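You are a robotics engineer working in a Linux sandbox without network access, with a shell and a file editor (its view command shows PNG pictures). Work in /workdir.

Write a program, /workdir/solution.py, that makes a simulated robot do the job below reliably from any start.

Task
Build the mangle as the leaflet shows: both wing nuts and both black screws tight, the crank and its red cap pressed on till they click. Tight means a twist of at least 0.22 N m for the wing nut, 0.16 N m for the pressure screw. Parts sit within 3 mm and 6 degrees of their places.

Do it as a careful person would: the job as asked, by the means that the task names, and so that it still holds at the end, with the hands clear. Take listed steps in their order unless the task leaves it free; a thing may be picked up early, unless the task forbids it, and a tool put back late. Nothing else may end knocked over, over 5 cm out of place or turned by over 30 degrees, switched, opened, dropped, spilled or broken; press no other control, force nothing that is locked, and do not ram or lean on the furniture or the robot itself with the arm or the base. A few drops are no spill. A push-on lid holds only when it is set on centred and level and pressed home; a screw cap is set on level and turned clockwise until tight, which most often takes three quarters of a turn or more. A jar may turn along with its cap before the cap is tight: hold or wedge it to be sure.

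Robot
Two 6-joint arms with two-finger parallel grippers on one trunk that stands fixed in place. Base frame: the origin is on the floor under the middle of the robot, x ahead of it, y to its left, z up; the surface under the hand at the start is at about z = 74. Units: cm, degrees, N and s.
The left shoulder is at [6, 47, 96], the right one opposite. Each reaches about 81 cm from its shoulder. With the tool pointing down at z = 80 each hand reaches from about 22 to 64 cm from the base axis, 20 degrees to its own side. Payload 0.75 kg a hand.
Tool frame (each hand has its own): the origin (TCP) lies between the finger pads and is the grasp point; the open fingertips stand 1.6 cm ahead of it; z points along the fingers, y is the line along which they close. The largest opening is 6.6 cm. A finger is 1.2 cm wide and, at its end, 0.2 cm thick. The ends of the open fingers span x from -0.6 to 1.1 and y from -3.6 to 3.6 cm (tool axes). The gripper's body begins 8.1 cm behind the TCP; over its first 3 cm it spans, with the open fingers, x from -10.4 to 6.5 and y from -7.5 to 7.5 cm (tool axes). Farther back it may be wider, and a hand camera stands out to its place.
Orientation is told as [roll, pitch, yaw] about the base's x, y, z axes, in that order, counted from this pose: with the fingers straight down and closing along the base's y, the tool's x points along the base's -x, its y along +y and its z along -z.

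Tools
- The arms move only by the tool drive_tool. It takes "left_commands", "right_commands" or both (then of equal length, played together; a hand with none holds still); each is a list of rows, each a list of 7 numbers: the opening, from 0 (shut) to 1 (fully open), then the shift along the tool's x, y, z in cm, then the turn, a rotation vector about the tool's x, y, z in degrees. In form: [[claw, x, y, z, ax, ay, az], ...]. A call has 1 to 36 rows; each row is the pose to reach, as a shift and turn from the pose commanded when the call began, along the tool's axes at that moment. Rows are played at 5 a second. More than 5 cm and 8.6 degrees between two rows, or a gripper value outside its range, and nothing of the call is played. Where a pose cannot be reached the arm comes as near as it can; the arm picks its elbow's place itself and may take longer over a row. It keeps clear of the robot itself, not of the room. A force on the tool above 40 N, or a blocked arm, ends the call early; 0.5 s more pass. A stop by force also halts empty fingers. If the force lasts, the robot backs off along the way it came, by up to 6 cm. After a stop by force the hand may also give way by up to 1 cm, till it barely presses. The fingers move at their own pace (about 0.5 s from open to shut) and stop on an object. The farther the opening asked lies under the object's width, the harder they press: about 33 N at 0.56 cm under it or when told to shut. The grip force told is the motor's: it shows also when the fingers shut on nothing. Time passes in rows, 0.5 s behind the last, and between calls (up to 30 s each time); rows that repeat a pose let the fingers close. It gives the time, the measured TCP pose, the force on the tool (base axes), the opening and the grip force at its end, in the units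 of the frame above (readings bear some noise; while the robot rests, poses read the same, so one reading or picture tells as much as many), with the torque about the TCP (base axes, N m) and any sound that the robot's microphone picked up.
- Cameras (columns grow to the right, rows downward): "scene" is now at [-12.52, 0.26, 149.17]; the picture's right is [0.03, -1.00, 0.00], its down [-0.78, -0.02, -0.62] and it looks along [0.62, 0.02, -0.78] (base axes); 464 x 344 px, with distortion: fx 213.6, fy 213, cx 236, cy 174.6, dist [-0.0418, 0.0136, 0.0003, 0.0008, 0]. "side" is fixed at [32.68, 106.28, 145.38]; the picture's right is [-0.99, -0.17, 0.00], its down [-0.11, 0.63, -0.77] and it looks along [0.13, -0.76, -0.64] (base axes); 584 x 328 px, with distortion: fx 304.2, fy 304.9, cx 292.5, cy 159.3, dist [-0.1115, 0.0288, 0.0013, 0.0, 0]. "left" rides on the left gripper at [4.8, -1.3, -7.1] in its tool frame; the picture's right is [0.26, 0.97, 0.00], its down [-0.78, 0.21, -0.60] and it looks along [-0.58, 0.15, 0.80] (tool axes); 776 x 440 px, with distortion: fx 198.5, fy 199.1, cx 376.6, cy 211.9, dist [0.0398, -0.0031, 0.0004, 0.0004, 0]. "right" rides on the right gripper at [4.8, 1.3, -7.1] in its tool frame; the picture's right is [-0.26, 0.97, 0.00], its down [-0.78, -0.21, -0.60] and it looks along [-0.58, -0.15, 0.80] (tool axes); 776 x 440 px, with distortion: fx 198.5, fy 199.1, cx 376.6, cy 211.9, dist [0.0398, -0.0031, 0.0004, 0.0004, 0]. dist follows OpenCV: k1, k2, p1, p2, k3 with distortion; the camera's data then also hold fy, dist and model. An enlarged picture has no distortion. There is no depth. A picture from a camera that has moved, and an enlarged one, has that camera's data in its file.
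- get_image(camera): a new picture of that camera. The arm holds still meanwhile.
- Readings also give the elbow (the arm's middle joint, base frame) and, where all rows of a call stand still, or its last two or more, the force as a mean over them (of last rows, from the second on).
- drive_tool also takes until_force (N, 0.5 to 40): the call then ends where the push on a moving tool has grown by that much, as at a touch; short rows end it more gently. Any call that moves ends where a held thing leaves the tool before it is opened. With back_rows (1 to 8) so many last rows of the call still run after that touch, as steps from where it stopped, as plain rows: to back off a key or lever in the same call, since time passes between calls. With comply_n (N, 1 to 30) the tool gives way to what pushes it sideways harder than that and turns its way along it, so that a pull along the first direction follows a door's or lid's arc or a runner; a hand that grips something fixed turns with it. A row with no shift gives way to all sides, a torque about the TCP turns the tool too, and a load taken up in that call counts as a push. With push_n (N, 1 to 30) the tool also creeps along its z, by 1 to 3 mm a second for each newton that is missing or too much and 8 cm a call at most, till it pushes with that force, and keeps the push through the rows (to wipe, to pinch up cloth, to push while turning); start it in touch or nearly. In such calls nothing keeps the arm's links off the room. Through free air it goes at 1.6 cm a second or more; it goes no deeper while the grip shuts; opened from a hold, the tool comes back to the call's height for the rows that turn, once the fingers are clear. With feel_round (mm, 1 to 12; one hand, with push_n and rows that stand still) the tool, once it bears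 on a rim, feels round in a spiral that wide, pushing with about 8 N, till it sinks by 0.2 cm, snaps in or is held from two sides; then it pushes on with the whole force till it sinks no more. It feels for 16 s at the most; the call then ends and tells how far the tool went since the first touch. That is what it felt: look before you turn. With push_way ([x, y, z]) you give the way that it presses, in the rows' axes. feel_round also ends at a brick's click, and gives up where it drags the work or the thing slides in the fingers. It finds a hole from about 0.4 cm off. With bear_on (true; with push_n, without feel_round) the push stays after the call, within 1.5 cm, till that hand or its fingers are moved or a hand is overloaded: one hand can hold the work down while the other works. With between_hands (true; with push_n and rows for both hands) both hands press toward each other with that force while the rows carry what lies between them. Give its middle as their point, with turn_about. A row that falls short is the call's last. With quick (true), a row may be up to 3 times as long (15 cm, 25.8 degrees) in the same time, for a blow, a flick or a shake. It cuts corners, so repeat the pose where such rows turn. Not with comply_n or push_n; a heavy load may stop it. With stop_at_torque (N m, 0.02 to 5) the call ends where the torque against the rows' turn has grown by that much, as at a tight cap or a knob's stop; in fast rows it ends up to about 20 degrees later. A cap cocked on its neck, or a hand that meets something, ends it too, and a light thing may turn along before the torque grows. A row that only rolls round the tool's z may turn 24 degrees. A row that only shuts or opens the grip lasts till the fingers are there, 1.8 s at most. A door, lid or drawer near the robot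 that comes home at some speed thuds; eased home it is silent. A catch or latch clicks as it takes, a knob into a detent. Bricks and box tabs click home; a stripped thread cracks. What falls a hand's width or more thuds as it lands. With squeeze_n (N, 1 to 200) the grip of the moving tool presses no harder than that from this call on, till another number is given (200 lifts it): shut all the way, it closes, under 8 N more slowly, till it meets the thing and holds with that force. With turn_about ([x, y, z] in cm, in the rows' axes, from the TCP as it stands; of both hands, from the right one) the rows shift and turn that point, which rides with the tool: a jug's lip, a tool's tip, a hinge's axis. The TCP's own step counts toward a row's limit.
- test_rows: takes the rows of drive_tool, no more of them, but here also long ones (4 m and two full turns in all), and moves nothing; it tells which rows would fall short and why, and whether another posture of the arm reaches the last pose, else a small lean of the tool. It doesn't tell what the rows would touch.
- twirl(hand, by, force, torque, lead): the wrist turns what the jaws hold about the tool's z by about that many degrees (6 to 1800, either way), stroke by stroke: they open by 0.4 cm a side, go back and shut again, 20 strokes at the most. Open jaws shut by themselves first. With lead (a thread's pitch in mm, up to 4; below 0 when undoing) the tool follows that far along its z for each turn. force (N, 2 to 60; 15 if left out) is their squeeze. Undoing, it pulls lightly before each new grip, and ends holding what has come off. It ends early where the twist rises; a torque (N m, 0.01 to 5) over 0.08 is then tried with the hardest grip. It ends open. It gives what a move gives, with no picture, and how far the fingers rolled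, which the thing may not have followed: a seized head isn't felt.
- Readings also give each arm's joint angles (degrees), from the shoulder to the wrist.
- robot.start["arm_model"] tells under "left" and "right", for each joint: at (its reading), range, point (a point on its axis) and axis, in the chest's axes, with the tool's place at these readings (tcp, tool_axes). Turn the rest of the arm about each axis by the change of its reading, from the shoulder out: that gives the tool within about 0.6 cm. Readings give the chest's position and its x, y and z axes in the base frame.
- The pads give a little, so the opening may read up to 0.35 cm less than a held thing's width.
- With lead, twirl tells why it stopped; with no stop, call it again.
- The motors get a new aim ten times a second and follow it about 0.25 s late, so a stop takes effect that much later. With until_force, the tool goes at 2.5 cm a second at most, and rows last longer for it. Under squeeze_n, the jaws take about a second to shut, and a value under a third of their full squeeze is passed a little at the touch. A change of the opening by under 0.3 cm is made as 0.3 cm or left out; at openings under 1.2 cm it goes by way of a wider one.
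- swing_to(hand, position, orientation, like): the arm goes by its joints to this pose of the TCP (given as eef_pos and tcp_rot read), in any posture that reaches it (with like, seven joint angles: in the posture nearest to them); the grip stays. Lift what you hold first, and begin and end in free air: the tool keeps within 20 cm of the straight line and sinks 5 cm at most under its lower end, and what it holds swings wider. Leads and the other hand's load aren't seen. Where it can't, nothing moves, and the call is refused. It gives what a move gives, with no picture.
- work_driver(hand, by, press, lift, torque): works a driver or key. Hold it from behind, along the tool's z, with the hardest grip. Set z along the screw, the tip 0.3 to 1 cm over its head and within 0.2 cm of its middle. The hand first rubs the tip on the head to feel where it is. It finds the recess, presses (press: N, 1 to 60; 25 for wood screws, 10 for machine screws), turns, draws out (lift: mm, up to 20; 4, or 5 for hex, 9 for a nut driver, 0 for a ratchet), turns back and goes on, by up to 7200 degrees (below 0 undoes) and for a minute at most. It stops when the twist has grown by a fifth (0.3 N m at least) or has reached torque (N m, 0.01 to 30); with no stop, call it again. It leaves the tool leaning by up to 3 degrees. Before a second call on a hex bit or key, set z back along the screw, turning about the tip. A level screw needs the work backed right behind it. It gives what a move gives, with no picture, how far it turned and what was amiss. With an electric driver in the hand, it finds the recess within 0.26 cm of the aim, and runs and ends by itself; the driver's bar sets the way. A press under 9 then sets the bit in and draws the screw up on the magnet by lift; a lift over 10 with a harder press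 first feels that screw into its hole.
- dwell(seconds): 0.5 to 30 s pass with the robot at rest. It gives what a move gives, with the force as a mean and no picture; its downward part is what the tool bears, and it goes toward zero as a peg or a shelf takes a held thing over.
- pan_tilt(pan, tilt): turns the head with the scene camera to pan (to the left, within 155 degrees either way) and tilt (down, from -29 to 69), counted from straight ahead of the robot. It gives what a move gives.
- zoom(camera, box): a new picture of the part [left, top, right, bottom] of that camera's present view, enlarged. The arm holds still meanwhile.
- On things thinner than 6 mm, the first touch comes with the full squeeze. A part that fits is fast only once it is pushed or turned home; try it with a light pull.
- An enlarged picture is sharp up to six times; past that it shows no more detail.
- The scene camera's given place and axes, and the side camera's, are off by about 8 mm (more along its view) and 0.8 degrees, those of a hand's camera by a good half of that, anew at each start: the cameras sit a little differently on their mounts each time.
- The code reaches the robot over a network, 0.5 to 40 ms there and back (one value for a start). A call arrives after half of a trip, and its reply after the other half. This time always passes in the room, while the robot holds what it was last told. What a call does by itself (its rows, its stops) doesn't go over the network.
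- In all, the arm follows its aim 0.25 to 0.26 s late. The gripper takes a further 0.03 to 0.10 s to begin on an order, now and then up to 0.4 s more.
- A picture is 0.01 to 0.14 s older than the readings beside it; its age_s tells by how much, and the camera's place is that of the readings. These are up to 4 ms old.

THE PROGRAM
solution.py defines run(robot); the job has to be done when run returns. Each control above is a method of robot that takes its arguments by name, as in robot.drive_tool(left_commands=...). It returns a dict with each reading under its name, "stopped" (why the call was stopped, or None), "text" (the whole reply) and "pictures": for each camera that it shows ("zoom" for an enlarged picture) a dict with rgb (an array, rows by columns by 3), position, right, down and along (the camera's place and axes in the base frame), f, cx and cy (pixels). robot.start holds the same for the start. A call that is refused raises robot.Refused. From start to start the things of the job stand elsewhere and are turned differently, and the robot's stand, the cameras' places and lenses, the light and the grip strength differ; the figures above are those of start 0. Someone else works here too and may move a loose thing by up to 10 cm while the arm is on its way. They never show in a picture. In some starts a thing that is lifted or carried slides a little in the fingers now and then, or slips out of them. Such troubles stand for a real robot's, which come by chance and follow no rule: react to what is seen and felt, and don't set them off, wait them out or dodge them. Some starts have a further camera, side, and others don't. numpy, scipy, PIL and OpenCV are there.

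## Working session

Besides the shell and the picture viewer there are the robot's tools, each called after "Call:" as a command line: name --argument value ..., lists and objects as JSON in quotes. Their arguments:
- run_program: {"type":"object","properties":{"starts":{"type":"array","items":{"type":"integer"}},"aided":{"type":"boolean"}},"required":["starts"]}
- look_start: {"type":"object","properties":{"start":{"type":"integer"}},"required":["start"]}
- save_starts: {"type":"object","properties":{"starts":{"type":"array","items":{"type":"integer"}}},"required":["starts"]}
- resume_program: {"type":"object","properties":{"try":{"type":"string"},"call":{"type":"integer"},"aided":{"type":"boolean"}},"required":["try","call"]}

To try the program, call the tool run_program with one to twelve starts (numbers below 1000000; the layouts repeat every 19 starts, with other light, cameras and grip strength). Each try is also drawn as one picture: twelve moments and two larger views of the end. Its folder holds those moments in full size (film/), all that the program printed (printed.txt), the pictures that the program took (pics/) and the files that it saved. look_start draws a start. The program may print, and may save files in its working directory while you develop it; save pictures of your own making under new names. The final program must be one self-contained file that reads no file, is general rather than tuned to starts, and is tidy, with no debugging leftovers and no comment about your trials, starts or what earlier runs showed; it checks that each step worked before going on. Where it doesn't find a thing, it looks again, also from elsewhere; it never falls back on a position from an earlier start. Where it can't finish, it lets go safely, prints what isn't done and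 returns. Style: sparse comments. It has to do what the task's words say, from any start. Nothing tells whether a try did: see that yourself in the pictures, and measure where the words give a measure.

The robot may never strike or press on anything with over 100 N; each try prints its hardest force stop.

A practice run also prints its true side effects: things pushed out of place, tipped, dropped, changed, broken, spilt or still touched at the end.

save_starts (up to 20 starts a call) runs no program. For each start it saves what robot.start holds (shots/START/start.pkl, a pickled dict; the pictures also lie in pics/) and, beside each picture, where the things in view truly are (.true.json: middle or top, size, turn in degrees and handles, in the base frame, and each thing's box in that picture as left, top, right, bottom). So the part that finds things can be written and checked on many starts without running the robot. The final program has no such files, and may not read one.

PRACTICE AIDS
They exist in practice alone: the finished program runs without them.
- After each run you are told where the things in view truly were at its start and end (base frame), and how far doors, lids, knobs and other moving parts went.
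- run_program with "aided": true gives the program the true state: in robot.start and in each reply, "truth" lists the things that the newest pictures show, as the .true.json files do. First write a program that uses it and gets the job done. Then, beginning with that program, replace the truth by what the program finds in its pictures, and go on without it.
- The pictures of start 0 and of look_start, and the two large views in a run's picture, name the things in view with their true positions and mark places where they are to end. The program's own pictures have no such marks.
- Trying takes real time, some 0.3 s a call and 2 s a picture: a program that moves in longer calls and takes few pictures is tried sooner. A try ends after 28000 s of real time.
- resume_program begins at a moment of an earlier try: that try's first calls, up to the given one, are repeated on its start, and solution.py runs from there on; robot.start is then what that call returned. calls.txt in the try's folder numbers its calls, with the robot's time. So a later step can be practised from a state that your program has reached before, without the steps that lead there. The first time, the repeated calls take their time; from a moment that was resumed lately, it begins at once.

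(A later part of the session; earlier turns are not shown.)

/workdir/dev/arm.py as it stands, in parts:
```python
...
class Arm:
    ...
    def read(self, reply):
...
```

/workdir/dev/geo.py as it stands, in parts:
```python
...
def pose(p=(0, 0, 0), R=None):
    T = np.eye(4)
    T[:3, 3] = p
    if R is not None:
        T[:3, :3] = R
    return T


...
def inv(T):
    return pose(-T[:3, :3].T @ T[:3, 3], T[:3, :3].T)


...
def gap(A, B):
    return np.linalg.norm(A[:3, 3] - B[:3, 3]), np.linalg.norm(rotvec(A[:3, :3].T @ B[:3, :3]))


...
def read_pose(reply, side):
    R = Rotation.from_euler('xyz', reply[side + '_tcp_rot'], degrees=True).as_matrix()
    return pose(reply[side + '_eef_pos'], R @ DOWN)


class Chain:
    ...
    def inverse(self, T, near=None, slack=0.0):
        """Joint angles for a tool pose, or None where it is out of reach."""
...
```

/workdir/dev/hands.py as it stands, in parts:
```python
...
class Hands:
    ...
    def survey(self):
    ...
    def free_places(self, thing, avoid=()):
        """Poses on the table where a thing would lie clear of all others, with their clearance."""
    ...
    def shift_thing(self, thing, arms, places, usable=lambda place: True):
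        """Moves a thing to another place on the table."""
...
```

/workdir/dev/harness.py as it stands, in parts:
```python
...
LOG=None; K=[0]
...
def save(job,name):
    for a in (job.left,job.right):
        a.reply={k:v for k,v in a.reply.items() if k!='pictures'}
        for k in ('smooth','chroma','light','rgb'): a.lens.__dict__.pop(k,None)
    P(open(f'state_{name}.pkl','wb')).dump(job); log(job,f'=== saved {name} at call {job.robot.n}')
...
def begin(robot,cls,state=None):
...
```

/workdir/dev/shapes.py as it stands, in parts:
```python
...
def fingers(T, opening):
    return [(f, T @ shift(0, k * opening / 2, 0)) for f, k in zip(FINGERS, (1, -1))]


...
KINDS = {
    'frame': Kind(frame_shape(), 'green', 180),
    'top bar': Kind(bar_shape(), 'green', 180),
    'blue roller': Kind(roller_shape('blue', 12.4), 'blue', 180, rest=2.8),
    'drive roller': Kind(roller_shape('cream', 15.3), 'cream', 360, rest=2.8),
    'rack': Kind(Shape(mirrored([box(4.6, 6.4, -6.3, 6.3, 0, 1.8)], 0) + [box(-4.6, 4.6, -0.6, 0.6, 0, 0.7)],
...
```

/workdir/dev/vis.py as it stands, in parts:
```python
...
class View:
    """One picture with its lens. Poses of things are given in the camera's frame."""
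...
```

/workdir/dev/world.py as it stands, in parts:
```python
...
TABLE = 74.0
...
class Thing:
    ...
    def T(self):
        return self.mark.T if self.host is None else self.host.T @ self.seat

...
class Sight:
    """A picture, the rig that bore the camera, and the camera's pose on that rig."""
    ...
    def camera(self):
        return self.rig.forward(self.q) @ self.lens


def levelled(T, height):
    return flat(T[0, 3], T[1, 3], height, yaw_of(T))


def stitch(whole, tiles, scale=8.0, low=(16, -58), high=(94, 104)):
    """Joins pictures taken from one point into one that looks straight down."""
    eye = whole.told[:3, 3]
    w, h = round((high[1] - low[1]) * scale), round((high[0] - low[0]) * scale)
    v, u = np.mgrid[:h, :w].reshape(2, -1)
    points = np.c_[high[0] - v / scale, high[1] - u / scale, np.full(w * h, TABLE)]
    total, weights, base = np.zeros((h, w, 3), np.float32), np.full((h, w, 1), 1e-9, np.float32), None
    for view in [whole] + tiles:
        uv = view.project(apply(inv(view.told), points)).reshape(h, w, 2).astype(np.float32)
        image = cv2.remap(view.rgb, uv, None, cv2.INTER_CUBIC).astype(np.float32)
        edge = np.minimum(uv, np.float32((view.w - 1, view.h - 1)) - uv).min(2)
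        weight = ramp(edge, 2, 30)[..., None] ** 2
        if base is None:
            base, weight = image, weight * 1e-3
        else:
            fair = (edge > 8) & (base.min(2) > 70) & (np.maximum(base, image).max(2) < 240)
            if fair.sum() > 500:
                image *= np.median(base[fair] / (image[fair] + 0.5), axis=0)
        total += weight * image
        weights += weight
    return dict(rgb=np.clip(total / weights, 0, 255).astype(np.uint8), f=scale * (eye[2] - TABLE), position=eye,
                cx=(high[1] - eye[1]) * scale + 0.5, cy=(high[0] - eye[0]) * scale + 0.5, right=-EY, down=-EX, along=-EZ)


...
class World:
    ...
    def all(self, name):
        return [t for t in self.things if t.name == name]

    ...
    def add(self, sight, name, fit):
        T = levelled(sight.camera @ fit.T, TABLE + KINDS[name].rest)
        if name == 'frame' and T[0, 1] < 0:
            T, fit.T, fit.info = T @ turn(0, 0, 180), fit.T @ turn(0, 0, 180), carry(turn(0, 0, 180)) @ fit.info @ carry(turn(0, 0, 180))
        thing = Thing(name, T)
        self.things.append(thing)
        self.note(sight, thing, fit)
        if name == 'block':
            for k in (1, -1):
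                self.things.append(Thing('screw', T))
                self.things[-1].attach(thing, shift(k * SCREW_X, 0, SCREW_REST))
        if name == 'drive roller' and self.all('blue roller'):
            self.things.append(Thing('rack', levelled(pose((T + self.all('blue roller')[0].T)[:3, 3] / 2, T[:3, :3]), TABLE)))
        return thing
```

```bash
cd /workdir/dev; cat arm.py hands.py harness.py show.py sheet.py
```

```text
from world import *

# ---------------------------------------------------------------- an arm

OPEN = 6.6


def upright(x, y, z, yaw=0.0, lean=0.0):
    """A tool pose with the fingers down, leaning back over the camera's side."""
    return pose((x, y, z), rot((0, 0, yaw)) @ rot((0, -lean, 0)) @ DOWN)


def raised(T, height):
    return shift(0, 0, height) @ T


class Arm:
    """Moves one arm to true poses: it allows for the errors of its joints and for their sag and friction."""
    sigmas = np.array([0.4, 0.4, 0.5, 1.5, 2.0, 1.7, 0.8, 0.8, 0.8, 0.3, 0.3, 0.3])

    def __init__(self, robot, side, world):
        self.robot, self.side, self.world = robot, side, world
        self.chain = Chain(robot.start, side)
        self.errors, self.doubt = np.zeros(12), np.diag(self.sigmas ** 2)
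        self.fix = np.eye(4)
        self.bias, self.drift, self.stiction = np.zeros(6), np.zeros(6), np.ones(6)
        self.read(robot.start)
        self.command, self.adrift = self.chain.forward(self.q), True
        self.claw = 1.0
        self.lens = View(robot.start['pictures'][side])
        self.told_mount = inv(read_pose(robot.start, side)) @ self.lens.told
        self.mount, self.tint = self.told_mount, None

    def read(self, reply):
        self.reply = reply
        self.q = np.array(reply[self.side + '_joint angles'])[[0, 1, 3, 4, 5, 6]]
        exact = self.chain.inverse(read_pose(reply, self.side), self.q)
        if exact is not None and np.abs(exact - self.q).max() < 8:
            self.q = exact
        self.opening = reply[self.side + '_opening']
        self.force = np.array(reply[self.side + '_ft_force'])
        self.moment = np.array(reply[self.side + '_moment'])
        return reply

    # kinematics

    def footing(self):
        return pose(self.chain.base) @ twist(self.errors[6:]) @ pose(-self.chain.base)

    def forward(self, q):
        return self.footing() @ self.chain.forward(q + self.errors[:6])

    def rates(self, q):
        q = q + self.errors[:6]
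        T = self.chain.forward(q)
        return np.c_[carry(pose(R=T[:3, :3].T)) @ self.chain.jacobian(q), carry(inv(T) @ pose(self.chain.base))]

    @property
    def T(self):
        return self.fix @ self.forward(self.q)

    def solve(self, T, near=None, slack=0.6, fixed=False):
        T = inv(self.fix @ self.footing() if fixed else self.footing()) @ T
        q = self.chain.inverse(T, None if near is None else near + self.errors[:6], slack)
        return None if q is None else q - self.errors[:6]

    def spare(self, T):
        """How much farther the wrist could reach."""
        return self.chain.upper + self.chain.fore - np.linalg.norm(apply(T, (0, 0, -self.chain.hand)) - self.chain.base)

    # clearance

    def load(self):
        return [(t.kind, inv(self.T) @ t.T) for t in self.world.things if t.carried_by(self)]

    def room(self, T, cloud, opening, load=()):
        """The clearance of the gripper's body, of the fingers and of the load at a tool pose."""
        near = cloud[((cloud - apply(T, (0, 0, -4))) ** 2).sum(1) < 24 ** 2]
        local = apply(inv(T), np.vstack([near, T[:3, 3] + 40]))
        body = min(BODY.distance(local).min(), apply(T, BODY.vertices)[:, 2].min() - TABLE)
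        beside = np.c_[local[:, 0], np.abs(local[:, 1]) - opening / 2, local[:, 2]]
        beside = beside[(np.abs(beside - (0, 1, -3.5)) < (7, 6, 9.5)).all(1)]
        tips = FINGERS[0].distance(beside).min() if len(beside) else 4.0
        ends = np.vstack([FINGERS[0].solids[0] + (0, opening / 2, 0), FINGERS[1].solids[0] - (0, opening / 2, 0)])
        tips = min(tips, apply(T, ends)[:, 2].min() - TABLE + 0.4)
        held = 9.0
        for kind, seat in load:
            p = apply(inv(seat), local)
            held = min(held, np.maximum(kind.low - p, p - kind.high).max(1).min(),
                       apply(T @ seat, kind.cloud)[:, 2].min() - TABLE)
        return np.array([body, tips, held])

    def between(self, a, b, step=4.0, swing=7.0):
        n = max(1, math.ceil(np.abs(b - a).max() / swing))
        while True:
            qs = [a + (b - a) * i / n for i in range(n + 1)]
            poses = [self.chain.forward(q) for q in qs]
            worst = max(max(d / step, w / swing) for d, w in map(gap, poses, poses[1:]))
            if worst <= 1:
                return qs[1:]
            n = math.ceil(n * worst)

    def hoisted(self, q, height, draw=0.0):
        """Joint angles with the wrist raised to a height and drawn in as far as that needs."""
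        T = self.chain.forward(q)
        w = apply(T, (0, 0, -self.chain.hand)) - self.chain.base
        z = max(w[2], height - self.chain.base[2])
        r = math.hypot(*w[:2])
        scale = max(min(r - draw, math.sqrt(max(59.5 ** 2 - z * z, 400))), min(r, 20)) / r
        return self.chain.inverse(pose(w * (scale, scale, 0) + (0, 0, z) - w) @ T, q)

    def route(self, goal, opening):
        cloud, load = self.world.cloud(arm=self), self.load()

        def room(q):
            return self.room(self.forward(q), cloud, opening, load)

        ends = [(self.forward(q)[:3, 3], room(q)) for q in (self.q, goal)]

        def free(q):
            p = self.forward(q)[:3, 3]
            need = np.min([np.minimum(r - 0.2 + 0.15 * np.linalg.norm(p - at), 2.0) for at, r in ends], axis=0)
            return (room(q) >= need).all()

        def check(stops):
            if any(q is None for q in stops):
                return None
            path = [q for a, b in zip([self.q] + stops, stops + [goal]) if np.abs(a - b).max() > 0.05
                    for q in self.between(a, b)] or [goal]
            halves = [(a + b) / 2 for a, b in zip([self.q] + path, path)]
            return path if all(free(q) for q in path[:-1] + halves) else None

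        tries = [[]] + [[self.hoisted(self.q, z, draw), self.hoisted(goal, z, draw)]
                        for draw in (0, 6) for z in range(102, 140, 4)]
        rng = np.random.default_rng(0)
        for _ in range(60):
            tries.append([self.hoisted(q + rng.normal(0, [6, 0, 0, 0, 8, 10]), rng.uniform(104, 135), rng.uniform(0, 18))
                          for q in (self.q, goal)])
        for stops in tries:
            path = check(stops)
            if path:
                return path
        raise Trouble(f'no free way for the {self.side} arm')

    # motion

    def band(self, q):
        """The middle and the half width of the range in which a joint may rest off its command."""
        points, axes, T = self.chain.frames(q)
        weight = 2.5 * (points[2] - points[1]) + 1.5 * (points[3] - points[2]) + 10 * T[:3, 2]
        g = np.cross(weight, -EZ) @ axes[1] / 30
        hand = np.cross(T[:3, 2], -EZ) @ axes.T
        middle = np.array([0, 0.08 + 0.3 * g, 0.7, 0.4 * hand[3], 0.4 * hand[4], -0.05])
        half = np.array([0.22, 0.33 + 0.125 * abs(g), 0.63, 0.2, 0.25, 0.42])
        return middle + self.bias + self.drift, half * self.stiction

    def send(self, poses, claws=None, **options):
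        """Plays commanded poses; after a stop, the command is taken to be where the arm has got to."""
        claws = [self.claw] * len(poses) if claws is None else claws
        rows, last = [], self.command
        for T, claw in zip(poses, claws):
            d, w = gap(last, T)
            rolls = d < 1e-3 and angle(last[:3, 2], T[:3, 2]) < 0.01
            n = max(1, math.ceil(max(d / 4.9, w / (23.5 if rolls else 8.5))))
            rows += [(claw, blend(last, T, (i + 1) / n)) for i in range(n)]
            last = T
        for i in range(0, len(rows), 36):
            part, back = rows[i:i + 36], inv(self.command)
            steps = [[float(v) for v in (claw, *untwist(back @ T))] for claw, T in part]
            reply = self.read(self.robot.drive_tool(**{self.side + '_commands': steps}, **options))
            self.claw = part[-1][0]
            if reply['stopped']:
                line = [blend(a, b, s) for a, b in zip([self.command] + [T for _, T in part], [T for _, T in part])
                        for s in np.linspace(0, 1, 9)]
                here = self.chain.forward(self.q - self.band(self.q)[0])
                self.command, self.adrift = min(line, key=lambda T: np.dot(gap(T, here), (1, 0.1))), True
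                return reply
            self.command = part[-1][1]
        return reply

    def follow(self, path, learn=True, beyond=None, **options):
        """Takes the joints along a path, each led by as much as it lags."""
        aim = self.chain.inverse(self.command, self.q)
        lag = self.q - aim if aim is not None else self.band(self.q)[0]
        length = gap(self.chain.forward(self.q), self.chain.forward(path[-1]))[0] + 0.1 * np.abs(path[-1] - self.q).max()
        self.drift *= math.exp(-length / 4)
        poses, way, last = [], np.zeros(6), self.q
        for q in path:
            middle, half = self.band(q)
            moves = np.abs(q - last) > 0.04
            way = np.where(moves, np.sign(q - last), way)
            lag = np.where(way != 0, middle - way * half, np.clip(lag, middle - 1.3 * half, middle + 1.3 * half))
            last = np.where(moves, q, last)
            poses.append(self.chain.forward(q - lag))
        reply = self.send(poses, **options)
        if learn and not reply['stopped']:
            miss = np.clip(np.where(way != 0, self.q - path[-1], 0), -0.8, 0.8)
            self.drift += 0.8 * miss
            if length > 3:
                self.bias += 0.1 * miss
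                self.stiction = np.clip(self.stiction - 0.06 * way * miss / half * self.stiction, 0.4, 2.0)
        return reply

    def resync(self):
        """Tells the robot the command afresh."""
        q = self.chain.inverse(self.command, self.q)
        if q is not None:
            self.swing(q)

    def swing(self, q):
        T = self.chain.forward(q)
        angles = Rotation.from_matrix(T[:3, :3] @ DOWN).as_euler('xyz', degrees=True)
        try:
            self.read(self.robot.swing_to(hand=self.side, position=T[:3, 3].tolist(), orientation=angles.tolist(),
                                          like=np.insert(q, 2, 0).tolist()))
            self.command, self.adrift = T, False
        except self.robot.Refused:
            pass

    def travel(self, T, opening=None, slack=0.6):
        """Goes to a pose by a free way."""
        goal = self.solve(T, slack=slack)
        if goal is None:
            raise Trouble(f'out of the {self.side} arm\'s reach')
        path = self.route(goal, max(self.opening, opening or 0))
        self.fix = np.eye(4)
        if opening is not None:
            self.claw = opening / OPEN
        before = path[-2] if len(path) > 1 else self.q
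        reply = self.follow(path[:-1] + [0.3 * before + 0.7 * goal, goal])
        if reply['stopped']:
            raise Trouble(f'the {self.side} arm was stopped: {reply["stopped"]}')
        if self.adrift:
            self.resync()

    def line(self, T, step=2.0, learn=True, **options):
        """Goes straight to a pose."""
        start, path = self.T, [self.q]
        d, w = gap(start, T)
        n = max(1, math.ceil(max(d / step, w / 6)))
        for i in range(n):
            path.append(self.solve(blend(start, T, (i + 1) / n), path[-1], 0.15, True))
            if path[-1] is None:
                raise Trouble(f'out of the {self.side} arm\'s reach')
        return self.follow(path[1:], learn, **options)

    def miss(self, T, points):
        return np.linalg.norm(apply(T, points) - apply(self.T, points), axis=-1).max()

    def settle(self, T, tolerance=0.07, points=((0, 0, TIP),), tries=5):
        """Creeps to a pose until the given points of the tool are within a tolerance."""
        for _ in range(tries):
            if self.miss(T, points) < tolerance and gap(self.T, T)[1] < 1.0:
                return True
            self.line(T)
        return self.miss(T, points) < tolerance

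    def grip(self, opening, squeeze=None):
        self.claw = min(opening / OPEN, 1.0)
        return self.send([self.command], **({} if squeeze is None else {'squeeze_n': squeeze}))

    # the hand's camera

    def look(self, point=None, half=0.0):
        """A picture from the hand, enlarged round a point if that gains anything."""
        window = None
        if point is not None:
            p = apply(inv(self.T @ self.mount), point)
            ball = p + half * np.array([unit(np.cross(p, (math.cos(a), math.sin(a), 0))) for a in np.arange(8) * np.pi / 4])
            uv, size = self.lens.project(ball), np.array([self.lens.w, self.lens.h])
            zoom = min(5.0, *size / np.ptp(uv, axis=0))
            if zoom > 1.3 and p[2] > 1:
                low = np.clip((uv.min(0) + uv.max(0) - size / zoom) / 2, 0, size - size / zoom)
                window = [int(v) for v in (*low, *(low + size / zoom))]
        if window is None:
            reply = self.read(self.robot.get_image(camera=self.side))
            picture = reply['pictures'][self.side]
        else:
            reply = self.read(self.robot.zoom(camera=self.side, box=window))
            picture = reply['pictures']['zoom']
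        view = View(picture, self.tint)
        lens = self.mount @ inv(read_pose(reply, self.side) @ self.told_mount) @ view.told
        lens = self.mount if gap(lens, self.mount)[1] < 0.3 else lens
        return Sight(view, self, self.q, lens, fingers(inv(lens), self.opening))
from arm import *

# ---------------------------------------------------------------- finding, taking and setting down

ROUND = [(0, 0, yaw) for yaw in range(0, 360, 20)]
ACROSS_X, ACROSS_Y = [(0, 0, 90), (0, 0, -90)], [(0, 0, 0), (0, 0, 180)]
OFF_CENTRE = [(-1.7, 0, 0), (1.7, 0, 180)]

# width, squeeze, height of the fingertips, and the places and bearings of the grasps
HOLDS = {
    'pan': (0.3, 40, 0.6, [(x, y, yaw) for x, _, yaw in OFF_CENTRE for y in (-4.85, 4.85)]),
    'brass bearing': (2.36, 20, 0.9, ACROSS_X),
    'red bearing': (2.36, 20, 1.1, ACROSS_X),
    'drive roller': (4.0, 40, -1.0, OFF_CENTRE),
    'blue roller': (4.0, 40, -1.0, OFF_CENTRE),
    'spring': (1.94, 15, 1.3, ROUND),
    'button': (2.2, 20, 0.55, ROUND),
    'top bar': (2.6, 40, 0.3, ACROSS_Y),
    'wing nut': (1.62, 25, 0.3, ACROSS_Y),
    'screw': (2.85, 25, KNOB_Z - 0.1, [(0, 0, yaw) for yaw in range(0, 360, 60)]),
    'block': (4.0, 40, 1.4, ACROSS_Y),
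    'board': (5.8, 40, 0.25, [(0, 1.1, 0), (0, 1.1, 180)]),
    'crank': (2.32, 40, 0.35, [(0, 0, 180)]),
    'cap': (2.1, 30, 0.4, ROUND),
}
PAN_RIM = [(x, k * 4.85, yaw) for x in (-4, 0, 4) for k in (1, -1) for yaw in (0, 180)] \
    + [(k * 8.35, 0, yaw) for k in (1, -1) for yaw in (90, -90)]


def grasp(x, y, tip, yaw, lean=0.0, pad=PAD_X):
    """The tool's pose, in a thing's frame, with the fingertips at a height."""
    return upright(x, y, tip + 0.6, yaw, lean) @ shift(-pad, 0, 0.6 - TIP)


def grasps(name, leans=(0,)):
    _, _, tip, places = HOLDS[name]
    if name == 'pan' and len(leans) > 1:
        places = PAN_RIM
    pad = 0.0 if name in ('wing nut', 'screw') and len(leans) == 1 else PAD_X
< truncated lines 324-397 >
...ain.base)[1::-1])) + swing
        cloud = self.world.cloud(arm=arm)
        for more, farther in ((m, f) for f in (0, 6, 12, 20) for m in (0, 10, 20, 30)):
            T = upright(*point, bearing, min(lean + more, 60)) @ turn(0, 0, roll) @ shift(-2.5, 0, 7 - distance - farther)
            if arm.solve(T, slack=2) is not None and arm.room(T, cloud, opening, arm.load()).min() > 3:
                return arm.travel(T, opening)
        raise Trouble('no place to look from')

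    def register(self, sight, things):
        """Fits the things on the table that are well in view, the largest first, and learns from them."""
        for thing in sorted((t for t in things if t.mark and t.name != 'rack'), key=lambda t: -len(t.kind.cloud)):
            X = inv(sight.camera) @ thing.T
            if X[2, 3] < 3 or sight.view.f[0] * thing.kind.size / np.linalg.norm(X[:3, 3]) < 11:
                continue
            prior = self.world.leeway(sight, X, 0.25, 1.5)
            radius = 3 * math.sqrt(np.linalg.inv(prior).diagonal()[:3].max())
            if radius > 0.5 * thing.kind.size + 0.6:
                continue
            fit = self.world.track(sight, thing, prior, radius)
            if fit.score > 0.33 and fit.count > 60:
                self.world.note(sight, thing, fit)
                if radius > 1.5:
                    self.world.calibrate()
        self.world.calibrate()

    def sight_of(self, arm, thing, margin):
        return arm.look(apply(thing.T, thing.shape.middle), 0.5 * np.linalg.norm(thing.kind.high - thing.kind.low) + margin)

    def spot(self, arm, thing):
        """Finds a thing on the table exactly, from where the hand is. False if it is not near its place."""
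        world, kind = self.world, thing.kind
        sight = self.sight_of(arm, thing, 2.5)
        own = [t for t in world.things if t is thing]
        yaws = yaw_of(thing.T) + np.array([-12, 0, 12] if kind.size < 6 else [-4, 0, 4])
        if kind.period == 60:
            yaws = np.arange(0, 60, 12)
        score, fit = world.find(sight, kind, apply(thing.T, thing.shape.middle), 1.6, own, yaws)
        self.log(f'spot {thing.name} {score:.2f}', sight, [thing], fit)  #DBG
        if score < 0.42:
            return False
        self.adopt(sight, thing, fit)
        return True

    def adopt(self, sight, thing, fit):
        """Takes a fit as a thing's place on the table, and as the arm's true pose hereabouts."""
        seen = sight.camera @ fit.T
        if not thing.kind.period:
            spin = turn(0, 0, yaw_of(thing.T) - yaw_of(seen))
            fit.T, seen = fit.T @ spin, seen @ spin
        d, w = gap(thing.T, levelled(seen, thing.T[2, 3]))
        if thing.mark is None or d > 0.35 or w * thing.kind.size > 15 or not self.world.sighted(thing.mark):
            thing.lay(levelled(seen, TABLE + thing.kind.rest))
        self.world.note(sight, thing, fit)
        self.world.calibrate(1)
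        if isinstance(sight.rig, Arm):
            sight.rig.fix = thing.T @ inv(sight.camera @ fit.T)

    def rate(self, arm, T, cloud, opening, load=(), hover=6.0, slack=1.0):
        """How good a pose is to go down to: None if it is out of reach or too close to other things."""
        qs = [arm.solve(P, slack=slack) for P in (T, backed(T, hover))]
        if any(q is None or abs(q[4]) < 12 for q in qs):
            return None
        room = np.min([arm.room(backed(T, d), cloud, opening, load) for d in (0, hover / 2, hover)], axis=0)
        if room[0] < 0.5 or room[1] < 0.2:
            return None
        return (min(room[0], 2.5) + 2 * min(room[1], 1.0) + 0.5 * min(arm.spare(T), 4) - angle(T[:3, 2], -EZ) / 15
                - (abs(qs[0][5]) / 110) ** 2)

    def options(self, arm, thing, candidates, place=None):
        """The grasps that can be made on a thing, the best first, each with the opening to come with."""
        width = HOLDS[thing.name][0]
        cloud = self.world.cloud([thing])
        found = []
        for G in candidates:
            for extra in (1.8, 0.9):
                opening = min(width + extra, OPEN)
                value = self.rate(arm, (thing.T if place is None else place) @ G, cloud, opening)
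                if value is not None:
                    found.append((value + extra, G, opening))
        return sorted(found, key=lambda f: -f[0])

    def take(self, arm, thing, G, opening):
        """Grips a thing and lifts it a little. False if it has to be planned anew."""
        self.use(arm)
        width, squeeze = HOLDS[thing.name][:2]
        planned = thing.T @ G
        heights = [h for h in ((10, 8, 6) if thing.kind.size > 5 else (6,)) if arm.solve(backed(planned, h)) is not None]
        arm.travel(backed(planned, heights[0]), max(opening, 4.6))
        if not self.spot(arm, thing):
            self.recover(thing)
            return False
        T = thing.T @ G
        if gap(T, planned)[0] > 1.5 or self.rate(arm, T, self.world.cloud([thing]), opening, slack=0.4) is None:
            return False
        arm.claw = opening / OPEN
        clear = min(thing.kind.high[2] - apply(G, (0, 0, TIP))[2], 2.0) + 0.5
        arm.line(backed(T, clear))
        arm.settle(backed(T, clear), 0.15, tries=2)
        arm.line(backed(T, 0.3), 0.6)
        arm.settle(T, 0.08, tries=3)
        before = inv(arm.T) @ thing.T
        arm.grip(0, squeeze)
        self.log(f'take {thing.name} {arm.side} miss {np.round(untwist(inv(T) @ arm.T), 2)} opening {arm.opening}')  #DBG
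        if not width - 0.45 < arm.opening < width + 0.45 or arm.opening < 0.08:
            arm.grip(opening)
            arm.line(backed(T, 6))
            return False
        seat = inv(G)
        seat[[0, 2], 3] += (apply(before, G[:3, 3]))[[0, 2]]
        thing.attach(arm, seat)
        arm.line(self.above(arm, arm.T, 4.0))
        return True

    def above(self, arm, T, height):
        """A pose straight above another, or drawn in toward the shoulder where the reach ends."""
        inward = unit((arm.chain.base - T[:3, 3]) * (1, 1, 0))
        poses = (pose(inward * d + height * EZ) @ T for d in np.arange(0, 6, 0.5))
        return next((P for P in poses if arm.solve(P, slack=0.4, fixed=True) is not None), T)

    def free_map(self, skip, avoid=()):
        """A function that gives the distance of points on the table from all things and from the edge."""
        points = np.vstack([self.world.cloud(skip), *avoid])[:, :2]
        low, size = np.array([10, -70]), (160, 360)
        taken = np.ones(size, bool)
        cells = np.round((points - low) * 2).astype(int)
        taken[tuple(cells[((cells >= 0) & (cells < size)).all(1)].T)] = False
        grid = np.moveaxis(np.mgrid[:size[0], :size[1]], 0, 2).reshape(-1, 2) / 2 + low
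        free = np.minimum(ndimage.distance_transform_edt(taken) / 2, self.world.inland(grid).reshape(size) + 0.5)
        return lambda p: free[tuple(np.moveaxis(np.clip(np.round((p[..., :2] - low) * 2).astype(int), 0,
                                                        np.array(size) - 1), -1, 0))]

    def free_places(self, thing, avoid=()):
        """Poses on the table where a thing would lie clear of all others, with their clearance."""
        kind = thing.kind
        free = self.free_map([t for t in self.world.things if t.within(thing)], avoid)
        grid = np.mgrid[22:64:1.5, -30:96:1.5].reshape(2, -1).T
        places = []
        for yaw in np.arange(0, kind.period, 30 if kind.size < 6 else 15) if kind.period else [0]:
            outline = apply(turn(0, 0, yaw), kind.cloud)[:, :2]
            outline = outline[np.unique(np.round(outline / 1.5), axis=0, return_index=True)[1]]
            room = free(grid[:, None] + outline).min(1)
            places += [(r, flat(*p, TABLE + kind.rest, yaw)) for p, r in zip(grid[room > 2], room[room > 2])]
        return places

    def plan_shift(self, thing, arms, places, usable=lambda place: True):
        """Chooses an arm, a grasp and the first of some places that the thing can be taken to."""
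        cloud = self.world.cloud([t for t in self.world.things if t.within(thing)])
        every = [(value, arm, G, opening) for arm in arms
                 for value, G, opening in self.options(arm, thing, grasps(thing.name, (0, 12, 24, 35, 45, -12, -22)))]
        every.sort(key=lambda option: -option[0])
        spins = (0,) if thing.kind.period == 360 else (0, 180) if thing.kind.period else range(0, 360, 30)
        best, rated = None, 0
        for rank, place in enumerate(places):
            reached = [(value, arm, G, opening, P) for value, arm, G, opening in every[:24]
                       for P in (place @ turn(0, 0, s) for s in spins) if arm.spare(P @ G) > 1.2]
            if not reached or not usable(place):
                continue
            for value, arm, G, opening, P in reached[:40]:
                there = self.rate(arm, P @ G, cloud, opening, hover=4.0)
                if there is not None and (best is None or value + there - 0.2 * rated > best[0]):
                    best = (value + there - 0.2 * rated, arm, G, opening, P)
            rated += best is not None
            if rated > 5:
                break
        if best is None:
            raise Trouble(f'no way to move the {thing.name}')
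        return best[1:]

    def set_down(self, arm, thing, place, opening):
        """Sets a held thing on the table. False if it was lost on the way."""
        arm.travel(self.above(arm, place @ inv(thing.seat), 3.5))
        if not self.holds(arm, thing):
            return False
        T = place @ inv(thing.seat)
        arm.line(raised(T, 0.7))
        arm.line(raised(T, -0.1), 0.3)
        arm.settle(raised(T, -0.1), 0.2, tries=1)
        seen = thing.T
        arm.grip(opening)
        thing.lay(levelled(seen, TABLE + thing.kind.rest))
        arm.line(backed(arm.T, 4.0))
        return True

    def holds(self, arm, thing, sight=None):
        """Checks that a thing is still in the hand, and finds how it sits there."""
        width = HOLDS[thing.name][0]
        if arm.opening < max(width - 0.6, 0.08):
            return False
        sight = sight or self.sight_of(arm, thing, 1.0)
        A = carry(inv(thing.seat))
        prior = np.linalg.inv(A @ np.diag([0.2, 0.04, 0.15, 1.0, 3.0, 1.0]) ** 2 @ A.T)
        fit = self.world.track(sight, thing, prior, 0.35)
        self.log(f'holds {thing.name} {fit.score:.2f} {np.round(untwist(sight.lens @ fit.T @ inv(thing.seat)), 2)}', sight, [thing], fit)  #DBG
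        if fit.score > 0.25:
            thing.seat = sight.lens @ fit.T
        return True

    def shift_thing(self, thing, arms, places, usable=lambda place: True):
        """Moves a thing to another place on the table."""
        for _ in range(5):
            arm, G, opening, place = self.plan_shift(thing, arms, places(), usable)
            self.log(f'shift {thing.name} by {arm.side} to {np.round(place[:2, 3])} {yaw_of(place):.0f} lean {angle(G[:3, 2], -EZ):.0f}')  #DBG
            if self.take(arm, thing, G, opening):
                if self.set_down(arm, thing, place, opening):
                    return
                self.recover(thing)
        raise Trouble(f'the {thing.name} could not be moved')

    def recover(self, thing):
        raise Trouble(f'lost the {thing.name}')
# development harness: counts calls, saves states for resume_program, saves debug pictures
import pickle,sys,json,os,traceback
from pfit import draw
from geo import *
np.set_printoptions(precision=2,suppress=True,linewidth=200)
class Proxy:
    def __init__(s,r,n=0): s._r=r; s.n=n; s.start=r.start; s.Refused=r.Refused; s.t=r.start['time']
    def __getattr__(s,k):
        if k.startswith('_'): raise AttributeError(k)
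        f=getattr(s._r,k)
        def call(**kw):
            s.n+=1; r=f(**kw); s.t=r.get('time',s.t)
            if r.get('stopped') or 'sound' in r: LOG.write(f"   [{s.n}] {k} stopped={r.get('stopped')} sound={r.get('sound')}\n"); LOG.flush()
            return r
        return call
    def __getstate__(s): return {'n':s.n}
    def __setstate__(s,d): s.__dict__.update(d)
LOG=None; K=[0]
def log(self,text,sight=None,things=(),fit=None):
    tag=''
    if sight is not None:
        K[0]+=1; tag=f' <{K[0]}>'; back=inv(sight.camera); items=[]
        for t in things:
            X=fit.T if fit is not None and t is things[0] else back@t.T
            items.append((t.shape,X,self.world.screens(sight,[t])))
        cv2.imwrite(f'dbg/{K[0]}.jpg',draw(sight.view,items,False)[:,:,::-1],[1,92])
        cv2.imwrite(f'dbg/{K[0]}r.png',sight.view.rgb[:,:,::-1])
    LOG.write(f'[{self.robot.n} {self.robot.t:.0f}s] {text}{tag}\n'); LOG.flush()
class P(pickle.Pickler):
    def persistent_id(s,o):
        from shapes import KINDS
        for k,v in KINDS.items():
            if o is v: return ('kind',k)
            if o is v.shape: return ('shape',k)
class U(pickle.Unpickler):
    def persistent_load(s,p):
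        from shapes import KINDS
        return KINDS[p[1]] if p[0]=='kind' else KINDS[p[1]].shape
def save(job,name):
    for a in (job.left,job.right):
        a.reply={k:v for k,v in a.reply.items() if k!='pictures'}
        for k in ('smooth','chroma','light','rgb'): a.lens.__dict__.pop(k,None)
    P(open(f'state_{name}.pkl','wb')).dump(job); log(job,f'=== saved {name} at call {job.robot.n}')
def load(f): return U(open(f,'rb')).load()
def begin(robot,cls,state=None):
    global LOG
    LOG=open('log.txt','w'); os.makedirs('dbg',exist_ok=True); cls.log=log; cls.save=save
    if state:
        job=load(state); job.robot.__init__(robot,job.robot.n)
        for a in (job.left,job.right): a.read(robot.start)
        return job
    return cls(Proxy(robot))
import sys,glob,cv2
from sheet import sheet
d=glob.glob(f'/workdir/runs/{sys.argv[1]}*')[0]; cols=int(sys.argv[2]); w=int(sys.argv[3])
def f(k): return f'{d}/dbg/{k}.png' if k.endswith('r') else f'{d}/dbg/{k}.jpg' if k[0].isdigit() else glob.glob(f'{d}/film/*{k[1:]}*')[0]
sheet([cv2.imread(f(k))[:,:,::-1] for k in sys.argv[4:]],cols,w,tags=sys.argv[4:])
import sys,pickle,cv2,numpy as np
def sheet(ims,cols=2,w=776,out='/workdir/pics/a.png',tags=None):
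    o=[]
    for i,im in enumerate(ims):
        im=cv2.resize(im,(w,int(im.shape[0]*w/im.shape[1])),interpolation=cv2.INTER_AREA if im.shape[1]>w else cv2.INTER_CUBIC).copy()
        if tags: cv2.putText(im,str(tags[i]),(4,14),0,.5,(255,0,255),1,cv2.LINE_AA)
        o.append(im)
    rows=[]
    for i in range(0,len(o),cols):
        r=o[i:i+cols]; h=max(x.shape[0] for x in r)
        r=[np.pad(x,((0,h-x.shape[0]),(0,0),(0,0))) for x in r]+[np.zeros((h,w,3),np.uint8)]*(cols-len(r))
        rows.append(np.hstack(r))
    cv2.imwrite(out,np.vstack(rows)[:,:,::-1])
if __name__=='__main__':
    S=pickle.load(open(sys.argv[1],'rb')); tags=sys.argv[4:]
    if not tags: print([p['tag'] for p in S]); sys.exit()
    P=[p for t in tags for p in S if p['tag']==t]
    sheet([p['rgb'] for p in P],int(sys.argv[2]),int(sys.argv[3]),tags=[p['tag'] for p in P])
```

```bash
cd /workdir; ls runs; cat runs/016_start7/log.txt; ls runs/016_start7 runs/016_start7/dbg; cat dev/truth.py; ls pics
```

```text
002_start0
003_start0
004_start0
005_start0
006_start0
007_start0
007_start3
008_start3
009_start3
010_start3
011_start3
012_start3
013_start0
013_start1
013_start11
013_start12
013_start15
013_start17
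013_start5
013_start7
013_start9
014_start2
014_start4
015_start2
016_start15
016_start7
[16 13s] survey <1>
runs/016_start7:
calls.txt
dbg
film
film.png
log.txt
pics
printed.txt
solution.py

runs/016_start7/dbg:
1.jpg
1r.png
import json,glob
def truth(n):
    d={}
    for f in sorted(glob.glob(f'/workdir/shots/{n}/pics/*.true.json')):
        for t in json.load(open(f))['things']:
            d[(t['name'],tuple(t['centre']))]=t
    return list(d.values())
if __name__=='__main__':
    import sys; sys.path.insert(0,'/workdir/dev')
    from geo import *
    for n in range(19):
        T=truth(n); f=[t for t in T if t['name']=='mangle frame'][0]
        F=flat(*f['centre'][:2],74,f['yaw'])
        s=f"{n:2d} F({f['centre'][0]:.0f},{f['centre'][1]:.0f},{f['yaw']:.0f}) "
        for k in (-1,1):
            p=apply(F,(10.5*k,0,0))[:2]
            s+=f"| {'LR'[k>0]}wall dL={np.linalg.norm(p-(6,47)):.0f} dR={np.linalg.norm(p-(6,-47)):.0f} "
        for t in T:
            if t['name'] in('drip pan','top bar') or 'screw' in t['name'] or 'crank' in t['name'] or 'cap' in t['name'] or 'nut' in t['name']:
                p=np.array(t['centre'][:2]); s+=f" {t['name'].split()[-1]}({p[0]:.0f},{p[1]:.0f}):{np.linalg.norm(p-(6,47)):.0f}/{np.linalg.norm(p-(6,-47)):.0f}"
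        print(s)
a.png
b.png
l1.png
l2.png
l3.png
lay.png
mos.png
mos_s.png
```

```bash
cd /workdir/dev; sed -n 34,116p hands.py; cat pfit.py | head -30
```

```text
def grasps(name, leans=(0,)):
    _, _, tip, places = HOLDS[name]
    if name == 'pan' and len(leans) > 1:
        places = PAN_RIM
    pad = 0.0 if name in ('wing nut', 'screw') and len(leans) == 1 else PAD_X
    return [grasp(x, y, tip + 0.004 * abs(lean), yaw, lean, pad) for lean in leans for x, y, yaw in places]


def backed(T, distance):
    return T @ shift(0, 0, -distance)


class Hands:
    def __init__(self, robot):
        self.robot, self.world = robot, World()
        self.left, self.right = (Arm(robot, side, self.world) for side in ('left', 'right'))
        self.busy, self.scene_tint = None, None

    def use(self, arm):
        """Gives one arm the room above the table."""
        if self.busy not in (None, arm):
            self.stand_aside(self.busy)
        self.busy = arm

    def stand_aside(self, arm, far=False):
        k = 1 if arm is self.left else -1
        arm.travel(upright(15, k * 78, 108, k * 70) if far else upright(35, k * 43, 104))
        self.busy = None

    def overview(self):
        """The whole table as the scene camera sees it, with both arms out of its way."""
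        for arm in sorted((self.left, self.right), key=lambda a: a is not self.busy):
            self.stand_aside(arm, far=True)
        self.robot.pan_tilt(pan=14, tilt=52)
        whole = View(self.robot.get_image(camera='scene')['pictures']['scene'])
        tiles = []
        for near, far in ((21, 50), (45, 78)):
            for y in range(-38, 90, 30):
                uv = whole.project(apply(inv(whole.told), box(near, far, y - 18, y + 18, TABLE, TABLE + 2)))
                window = np.r_[np.maximum(uv.min(0), 0), np.minimum(uv.max(0), (whole.w, whole.h))]
                if (window[2:] - window[:2]).min() > 25:
                    tiles.append(View(self.robot.zoom(camera='scene', box=[int(v) for v in window])['pictures']['zoom']))
        if self.scene_tint is None:
            self.scene_tint = table_tint(whole, whole.told)
        view = View(stitch(whole, tiles), self.scene_tint)
        return Sight(view, self.world.head, whole.told, inv(whole.told) @ view.told)

    def survey(self):
        world, sight = self.world, self.overview()
        world.outline_table(sight)
        world.take_stock(sight)
        self.log('survey', sight, world.things)  #DBG
        if not world.all('frame'):
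            raise Trouble('the frame is not to be seen')
        world.calibrate()
        world.outline_leaflet(sight)
        middle = apply(world.frame.T, (0, 0, 6))
        small = np.mean([t.T[:3, 3] for t in world.things if t.kind.size < 6] or [middle], axis=0)
        for arm, aims in ((self.right, (0.6 * middle + 0.4 * small, small, 0.3 * middle + 0.7 * small)),
                          (self.left, (middle + (0, 12, 0), middle, middle))):
            best = 0.0
            for aim, roll, lean in zip(aims, (0, 70, -70), (35, 15, 45)):
                self.face(arm, aim, 30, lean, roll)
                sight = arm.look()
                fit = find_mount(sight.view, inv(arm.told_mount), arm.opening)
                if fit.score > best:
                    best, arm.mount = fit.score, inv(fit.T)
                if arm.tint is None:
                    arm.tint = table_tint(sight.view, sight.camera)
                sight.view.balance(arm.tint)
                sight.lens, sight.screens = arm.mount, fingers(inv(arm.mount), arm.opening)
                self.register(sight, world.things)
                world.take_stock(sight, aim, 22)
                self.log(f'calibrate {arm.side} mount {fit.score:.2f} {np.round(arm.errors, 1)}', sight, world.things)  #DBG

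    def face(self, arm, point, distance, lean=30, roll=0, swing=0, opening=OPEN):
        """Points the hand's camera at a place, from as near to the asked side as the arm can."""
        self.use(arm)
        bearing = math.degrees(math.atan2(*(point - arm.chain.base)[1::-1])) + swing
        cloud = self.world.cloud(arm=arm)
        for more, farther in ((m, f) for f in (0, 6, 12, 20) for m in (0, 10, 20, 30)):
            T = upright(*point, bearing, min(lean + more, 60)) @ turn(0, 0, roll) @ shift(-2.5, 0, 7 - distance - farther)
# multi-view fitting of model dimensions (development only)
import pickle,sys; sys.path.insert(0,'/workdir/dev')
from shapes import *
from sheet import sheet
np.set_printoptions(precision=2,suppress=True,linewidth=200)
def load(f): return {p['tag']:p for p in pickle.load(open(f,'rb'))}
def draw(view,items,crop=True,scale=1.0,pad=20):
    im=cv2.resize(view.rgb,None,fx=scale,fy=scale,interpolation=cv2.INTER_CUBIC); allp=[]
    for k,(shape,T,others) in enumerate(items):
        i,uv,n,rim=view.outline(shape,T,others); allp.append(uv)
        for p,r in zip((uv+.5)*scale-.5,rim): cv2.circle(im,(int(p[0]*16),int(p[1]*16)),12,(255,0,255) if r else (255,255,0),-1,cv2.LINE_AA,4)
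    if crop and len(allp[0]):
        a=allp[0]*scale; c=(a.min(0)+a.max(0))/2; h=(a.max(0)-a.min(0))/2+pad
        if crop=='sq': h[:]=h.max()
        im=im[max(0,int(c[1]-h[1])):int(c[1]+h[1]),max(0,int(c[0]-h[0])):int(c[0]+h[0])]
    return im
def verts(b):
    return np.vstack(list(b[0])+list(b[1]))
def pfit(build,P,views,Ts,others=None,step=.2,fixed=(),reaches=(8,5,3,3),prior=(3,3,3,8,8,8),psig=.5):
    P=dict(P); keys=[k for k in P if k not in fixed]; Ts=[T.copy() for T in Ts]; A=[T.copy() for T in Ts]; K=len(keys); P0=dict(P)
    others=others or [()]*len(views)
    for reach in reaches:
        b=build(**P); sh=mk(b,step); V0=verts(b)
        dV=np.array([(verts(build(**{**P,k:P[k]+.01}))-V0)/.01 for k in keys])
        a,bb,t=sh.links; dP=(1-t)*dV[:,a]+t*dV[:,bb]
        data=[]
        for v,T,o in zip(views,Ts,others):
            i,uv,n,rim=v.outline(sh,T,o,3000); off,wt=peaks(v.profiles(uv,n,reach+2)); data.append((i,uv,n,off,wt*v.suits(uv,n,off,sh.colour[i],rim)))
        x=np.zeros(K)
        for sigma in np.geomspace(reach/2,max(.8,reach/5),6):
```

View /workdir/runs/016_start7/dbg/1.jpg

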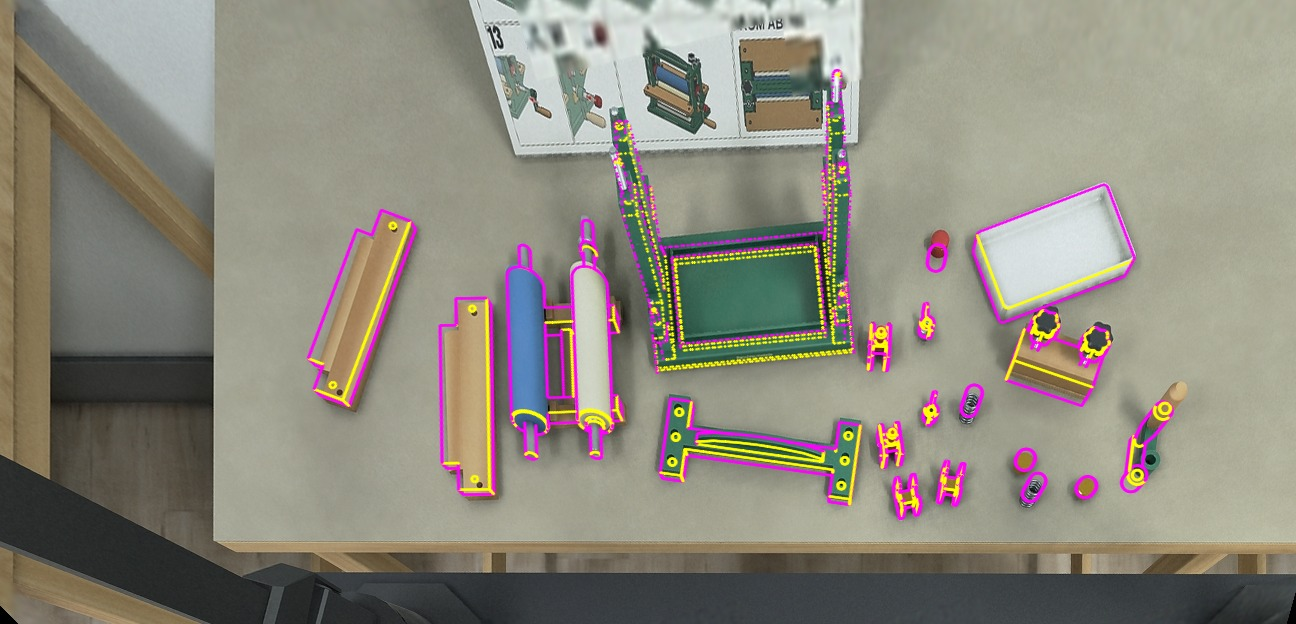

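View /workdir/start0/pics/000_scene.png

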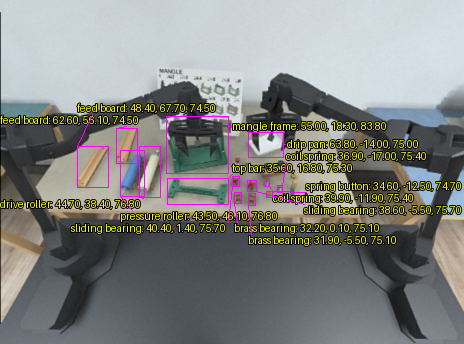

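```bash
cd /workdir/dev; python - <<'E'
import re
s=open('arm.py').read()
s=s.replace("""        if window is None:
            reply = self.read(self.robot.get_image(camera=self.side))
            picture = reply['pictures'][self.side]
        else:
            reply = self.read(self.robot.zoom(camera=self.side, box=window))
            picture = reply['pictures']['zoom']
        view = View(picture, self.tint)
        lens = self.mount @ inv(read_pose(reply, self.side) @ self.told_mount) @ view.told
        lens = self.mount if gap(lens, self.mount)[1] < 0.3 else lens
        return Sight(view, self, self.q, lens, fingers(inv(lens), self.opening))
""","""        if window is None:
            picture = self.robot.get_image(camera=self.side)['pictures'][self.side]
        else:
            picture = self.robot.zoom(camera=self.side, box=window)['pictures']['zoom']
        view = View(picture, self.tint)
        q = self.chain.inverse(view.told @ inv(self.told_mount), self.q)
        self.creep = None if q is None else q - self.q  #DBG
        if q is not None and 0.03 < np.abs(q - self.q).max() < 3:
            self.q = q
        return Sight(view, self, self.q, self.mount, fingers(inv(self.mount), self.opening))
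""")
open('arm.py','w').write(s)
s=open('harness.py').read()
s+='''
def guard(f):
    def run(robot):
        t0=time.time()
        try: f(robot)
        except Exception:
            tb=traceback.format_exc(); LOG.write(tb); LOG.flush(); print(tb[-400:])
        print('real',round(time.time()-t0))
    return run
'''
open('harness.py','w').write(s)
s=open('world.py').read()
s=s.replace("""def stitch(""","""def grounded(T, eye, height):
    \"\"\"A pose moved along the line of sight to a height, and levelled.\"\"\"
    return levelled(pose(eye + (T[:3, 3] - eye) * (height - eye[2]) / (T[2, 3] - eye[2]), T[:3, :3]), height)


def stitch(""")
s=s.replace("T = levelled(sight.camera @ fit.T, TABLE + KINDS[name].rest)","T = grounded(sight.camera @ fit.T, sight.camera[:3, 3], TABLE + KINDS[name].rest)")
open('world.py','w').write(s)
E
cd ..; cat > solution.py <<'E'
import sys; sys.path.insert(0,'/workdir/dev')
from hands import *
import harness
@harness.guard
def run(robot):
    J=harness.begin(robot,Hands); J.survey(); J.save('survey'); print(len(J.world.things))
    bar=J.world.all('top bar')[0]
    J.shift_thing(bar,[J.left],lambda:[p for r,p in sorted(J.free_places(bar),key=lambda f:-min(f[0],4)+.05*abs(f[1][1,3]-60)+.1*abs(f[1][0,3]-35))])
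    J.save('bar')
E
python - <<'E'
import json,glob
f=sorted(glob.glob('/workdir/runs/016_start7/pics/*.json'))[-1]; print(f, open(f).read()[:600])
E
cat runs/016_start7/calls.txt | cut -c1-200
```

```text
/workdir/runs/016_start7/pics/021_right.json {"position": [35.75, -13.61, 100.43], "right": [-0.5567, 0.8189, 0.1398], "down": [0.3596, 0.0857, 0.9292], "along": [0.7489, 0.5675, -0.3421], "f": 198.5, "cx": 376.6, "cy": 211.9, "fy": 199.1, "dist": [0.0398, -0.0031, 0.0004, 0.0004, 0], "model": "radial", "age_s": 0.108}
1 5.8 s drive_tool
2 6.5 s swing_to
3 10.9 s drive_tool
4 11.6 s swing_to
5 12.8 s pan_tilt
6 12.8 s get_image
7 12.8 s zoom
8 12.8 s zoom
9 12.8 s zoom
10 12.8 s zoom
11 12.8 s zoom
12 12.8 s zoom
13 12.8 s zoom
14 12.9 s zoom
15 12.9 s zoom
16 12.9 s zoom
17 27.4 s drive_tool
18 27.4 s get_image
```

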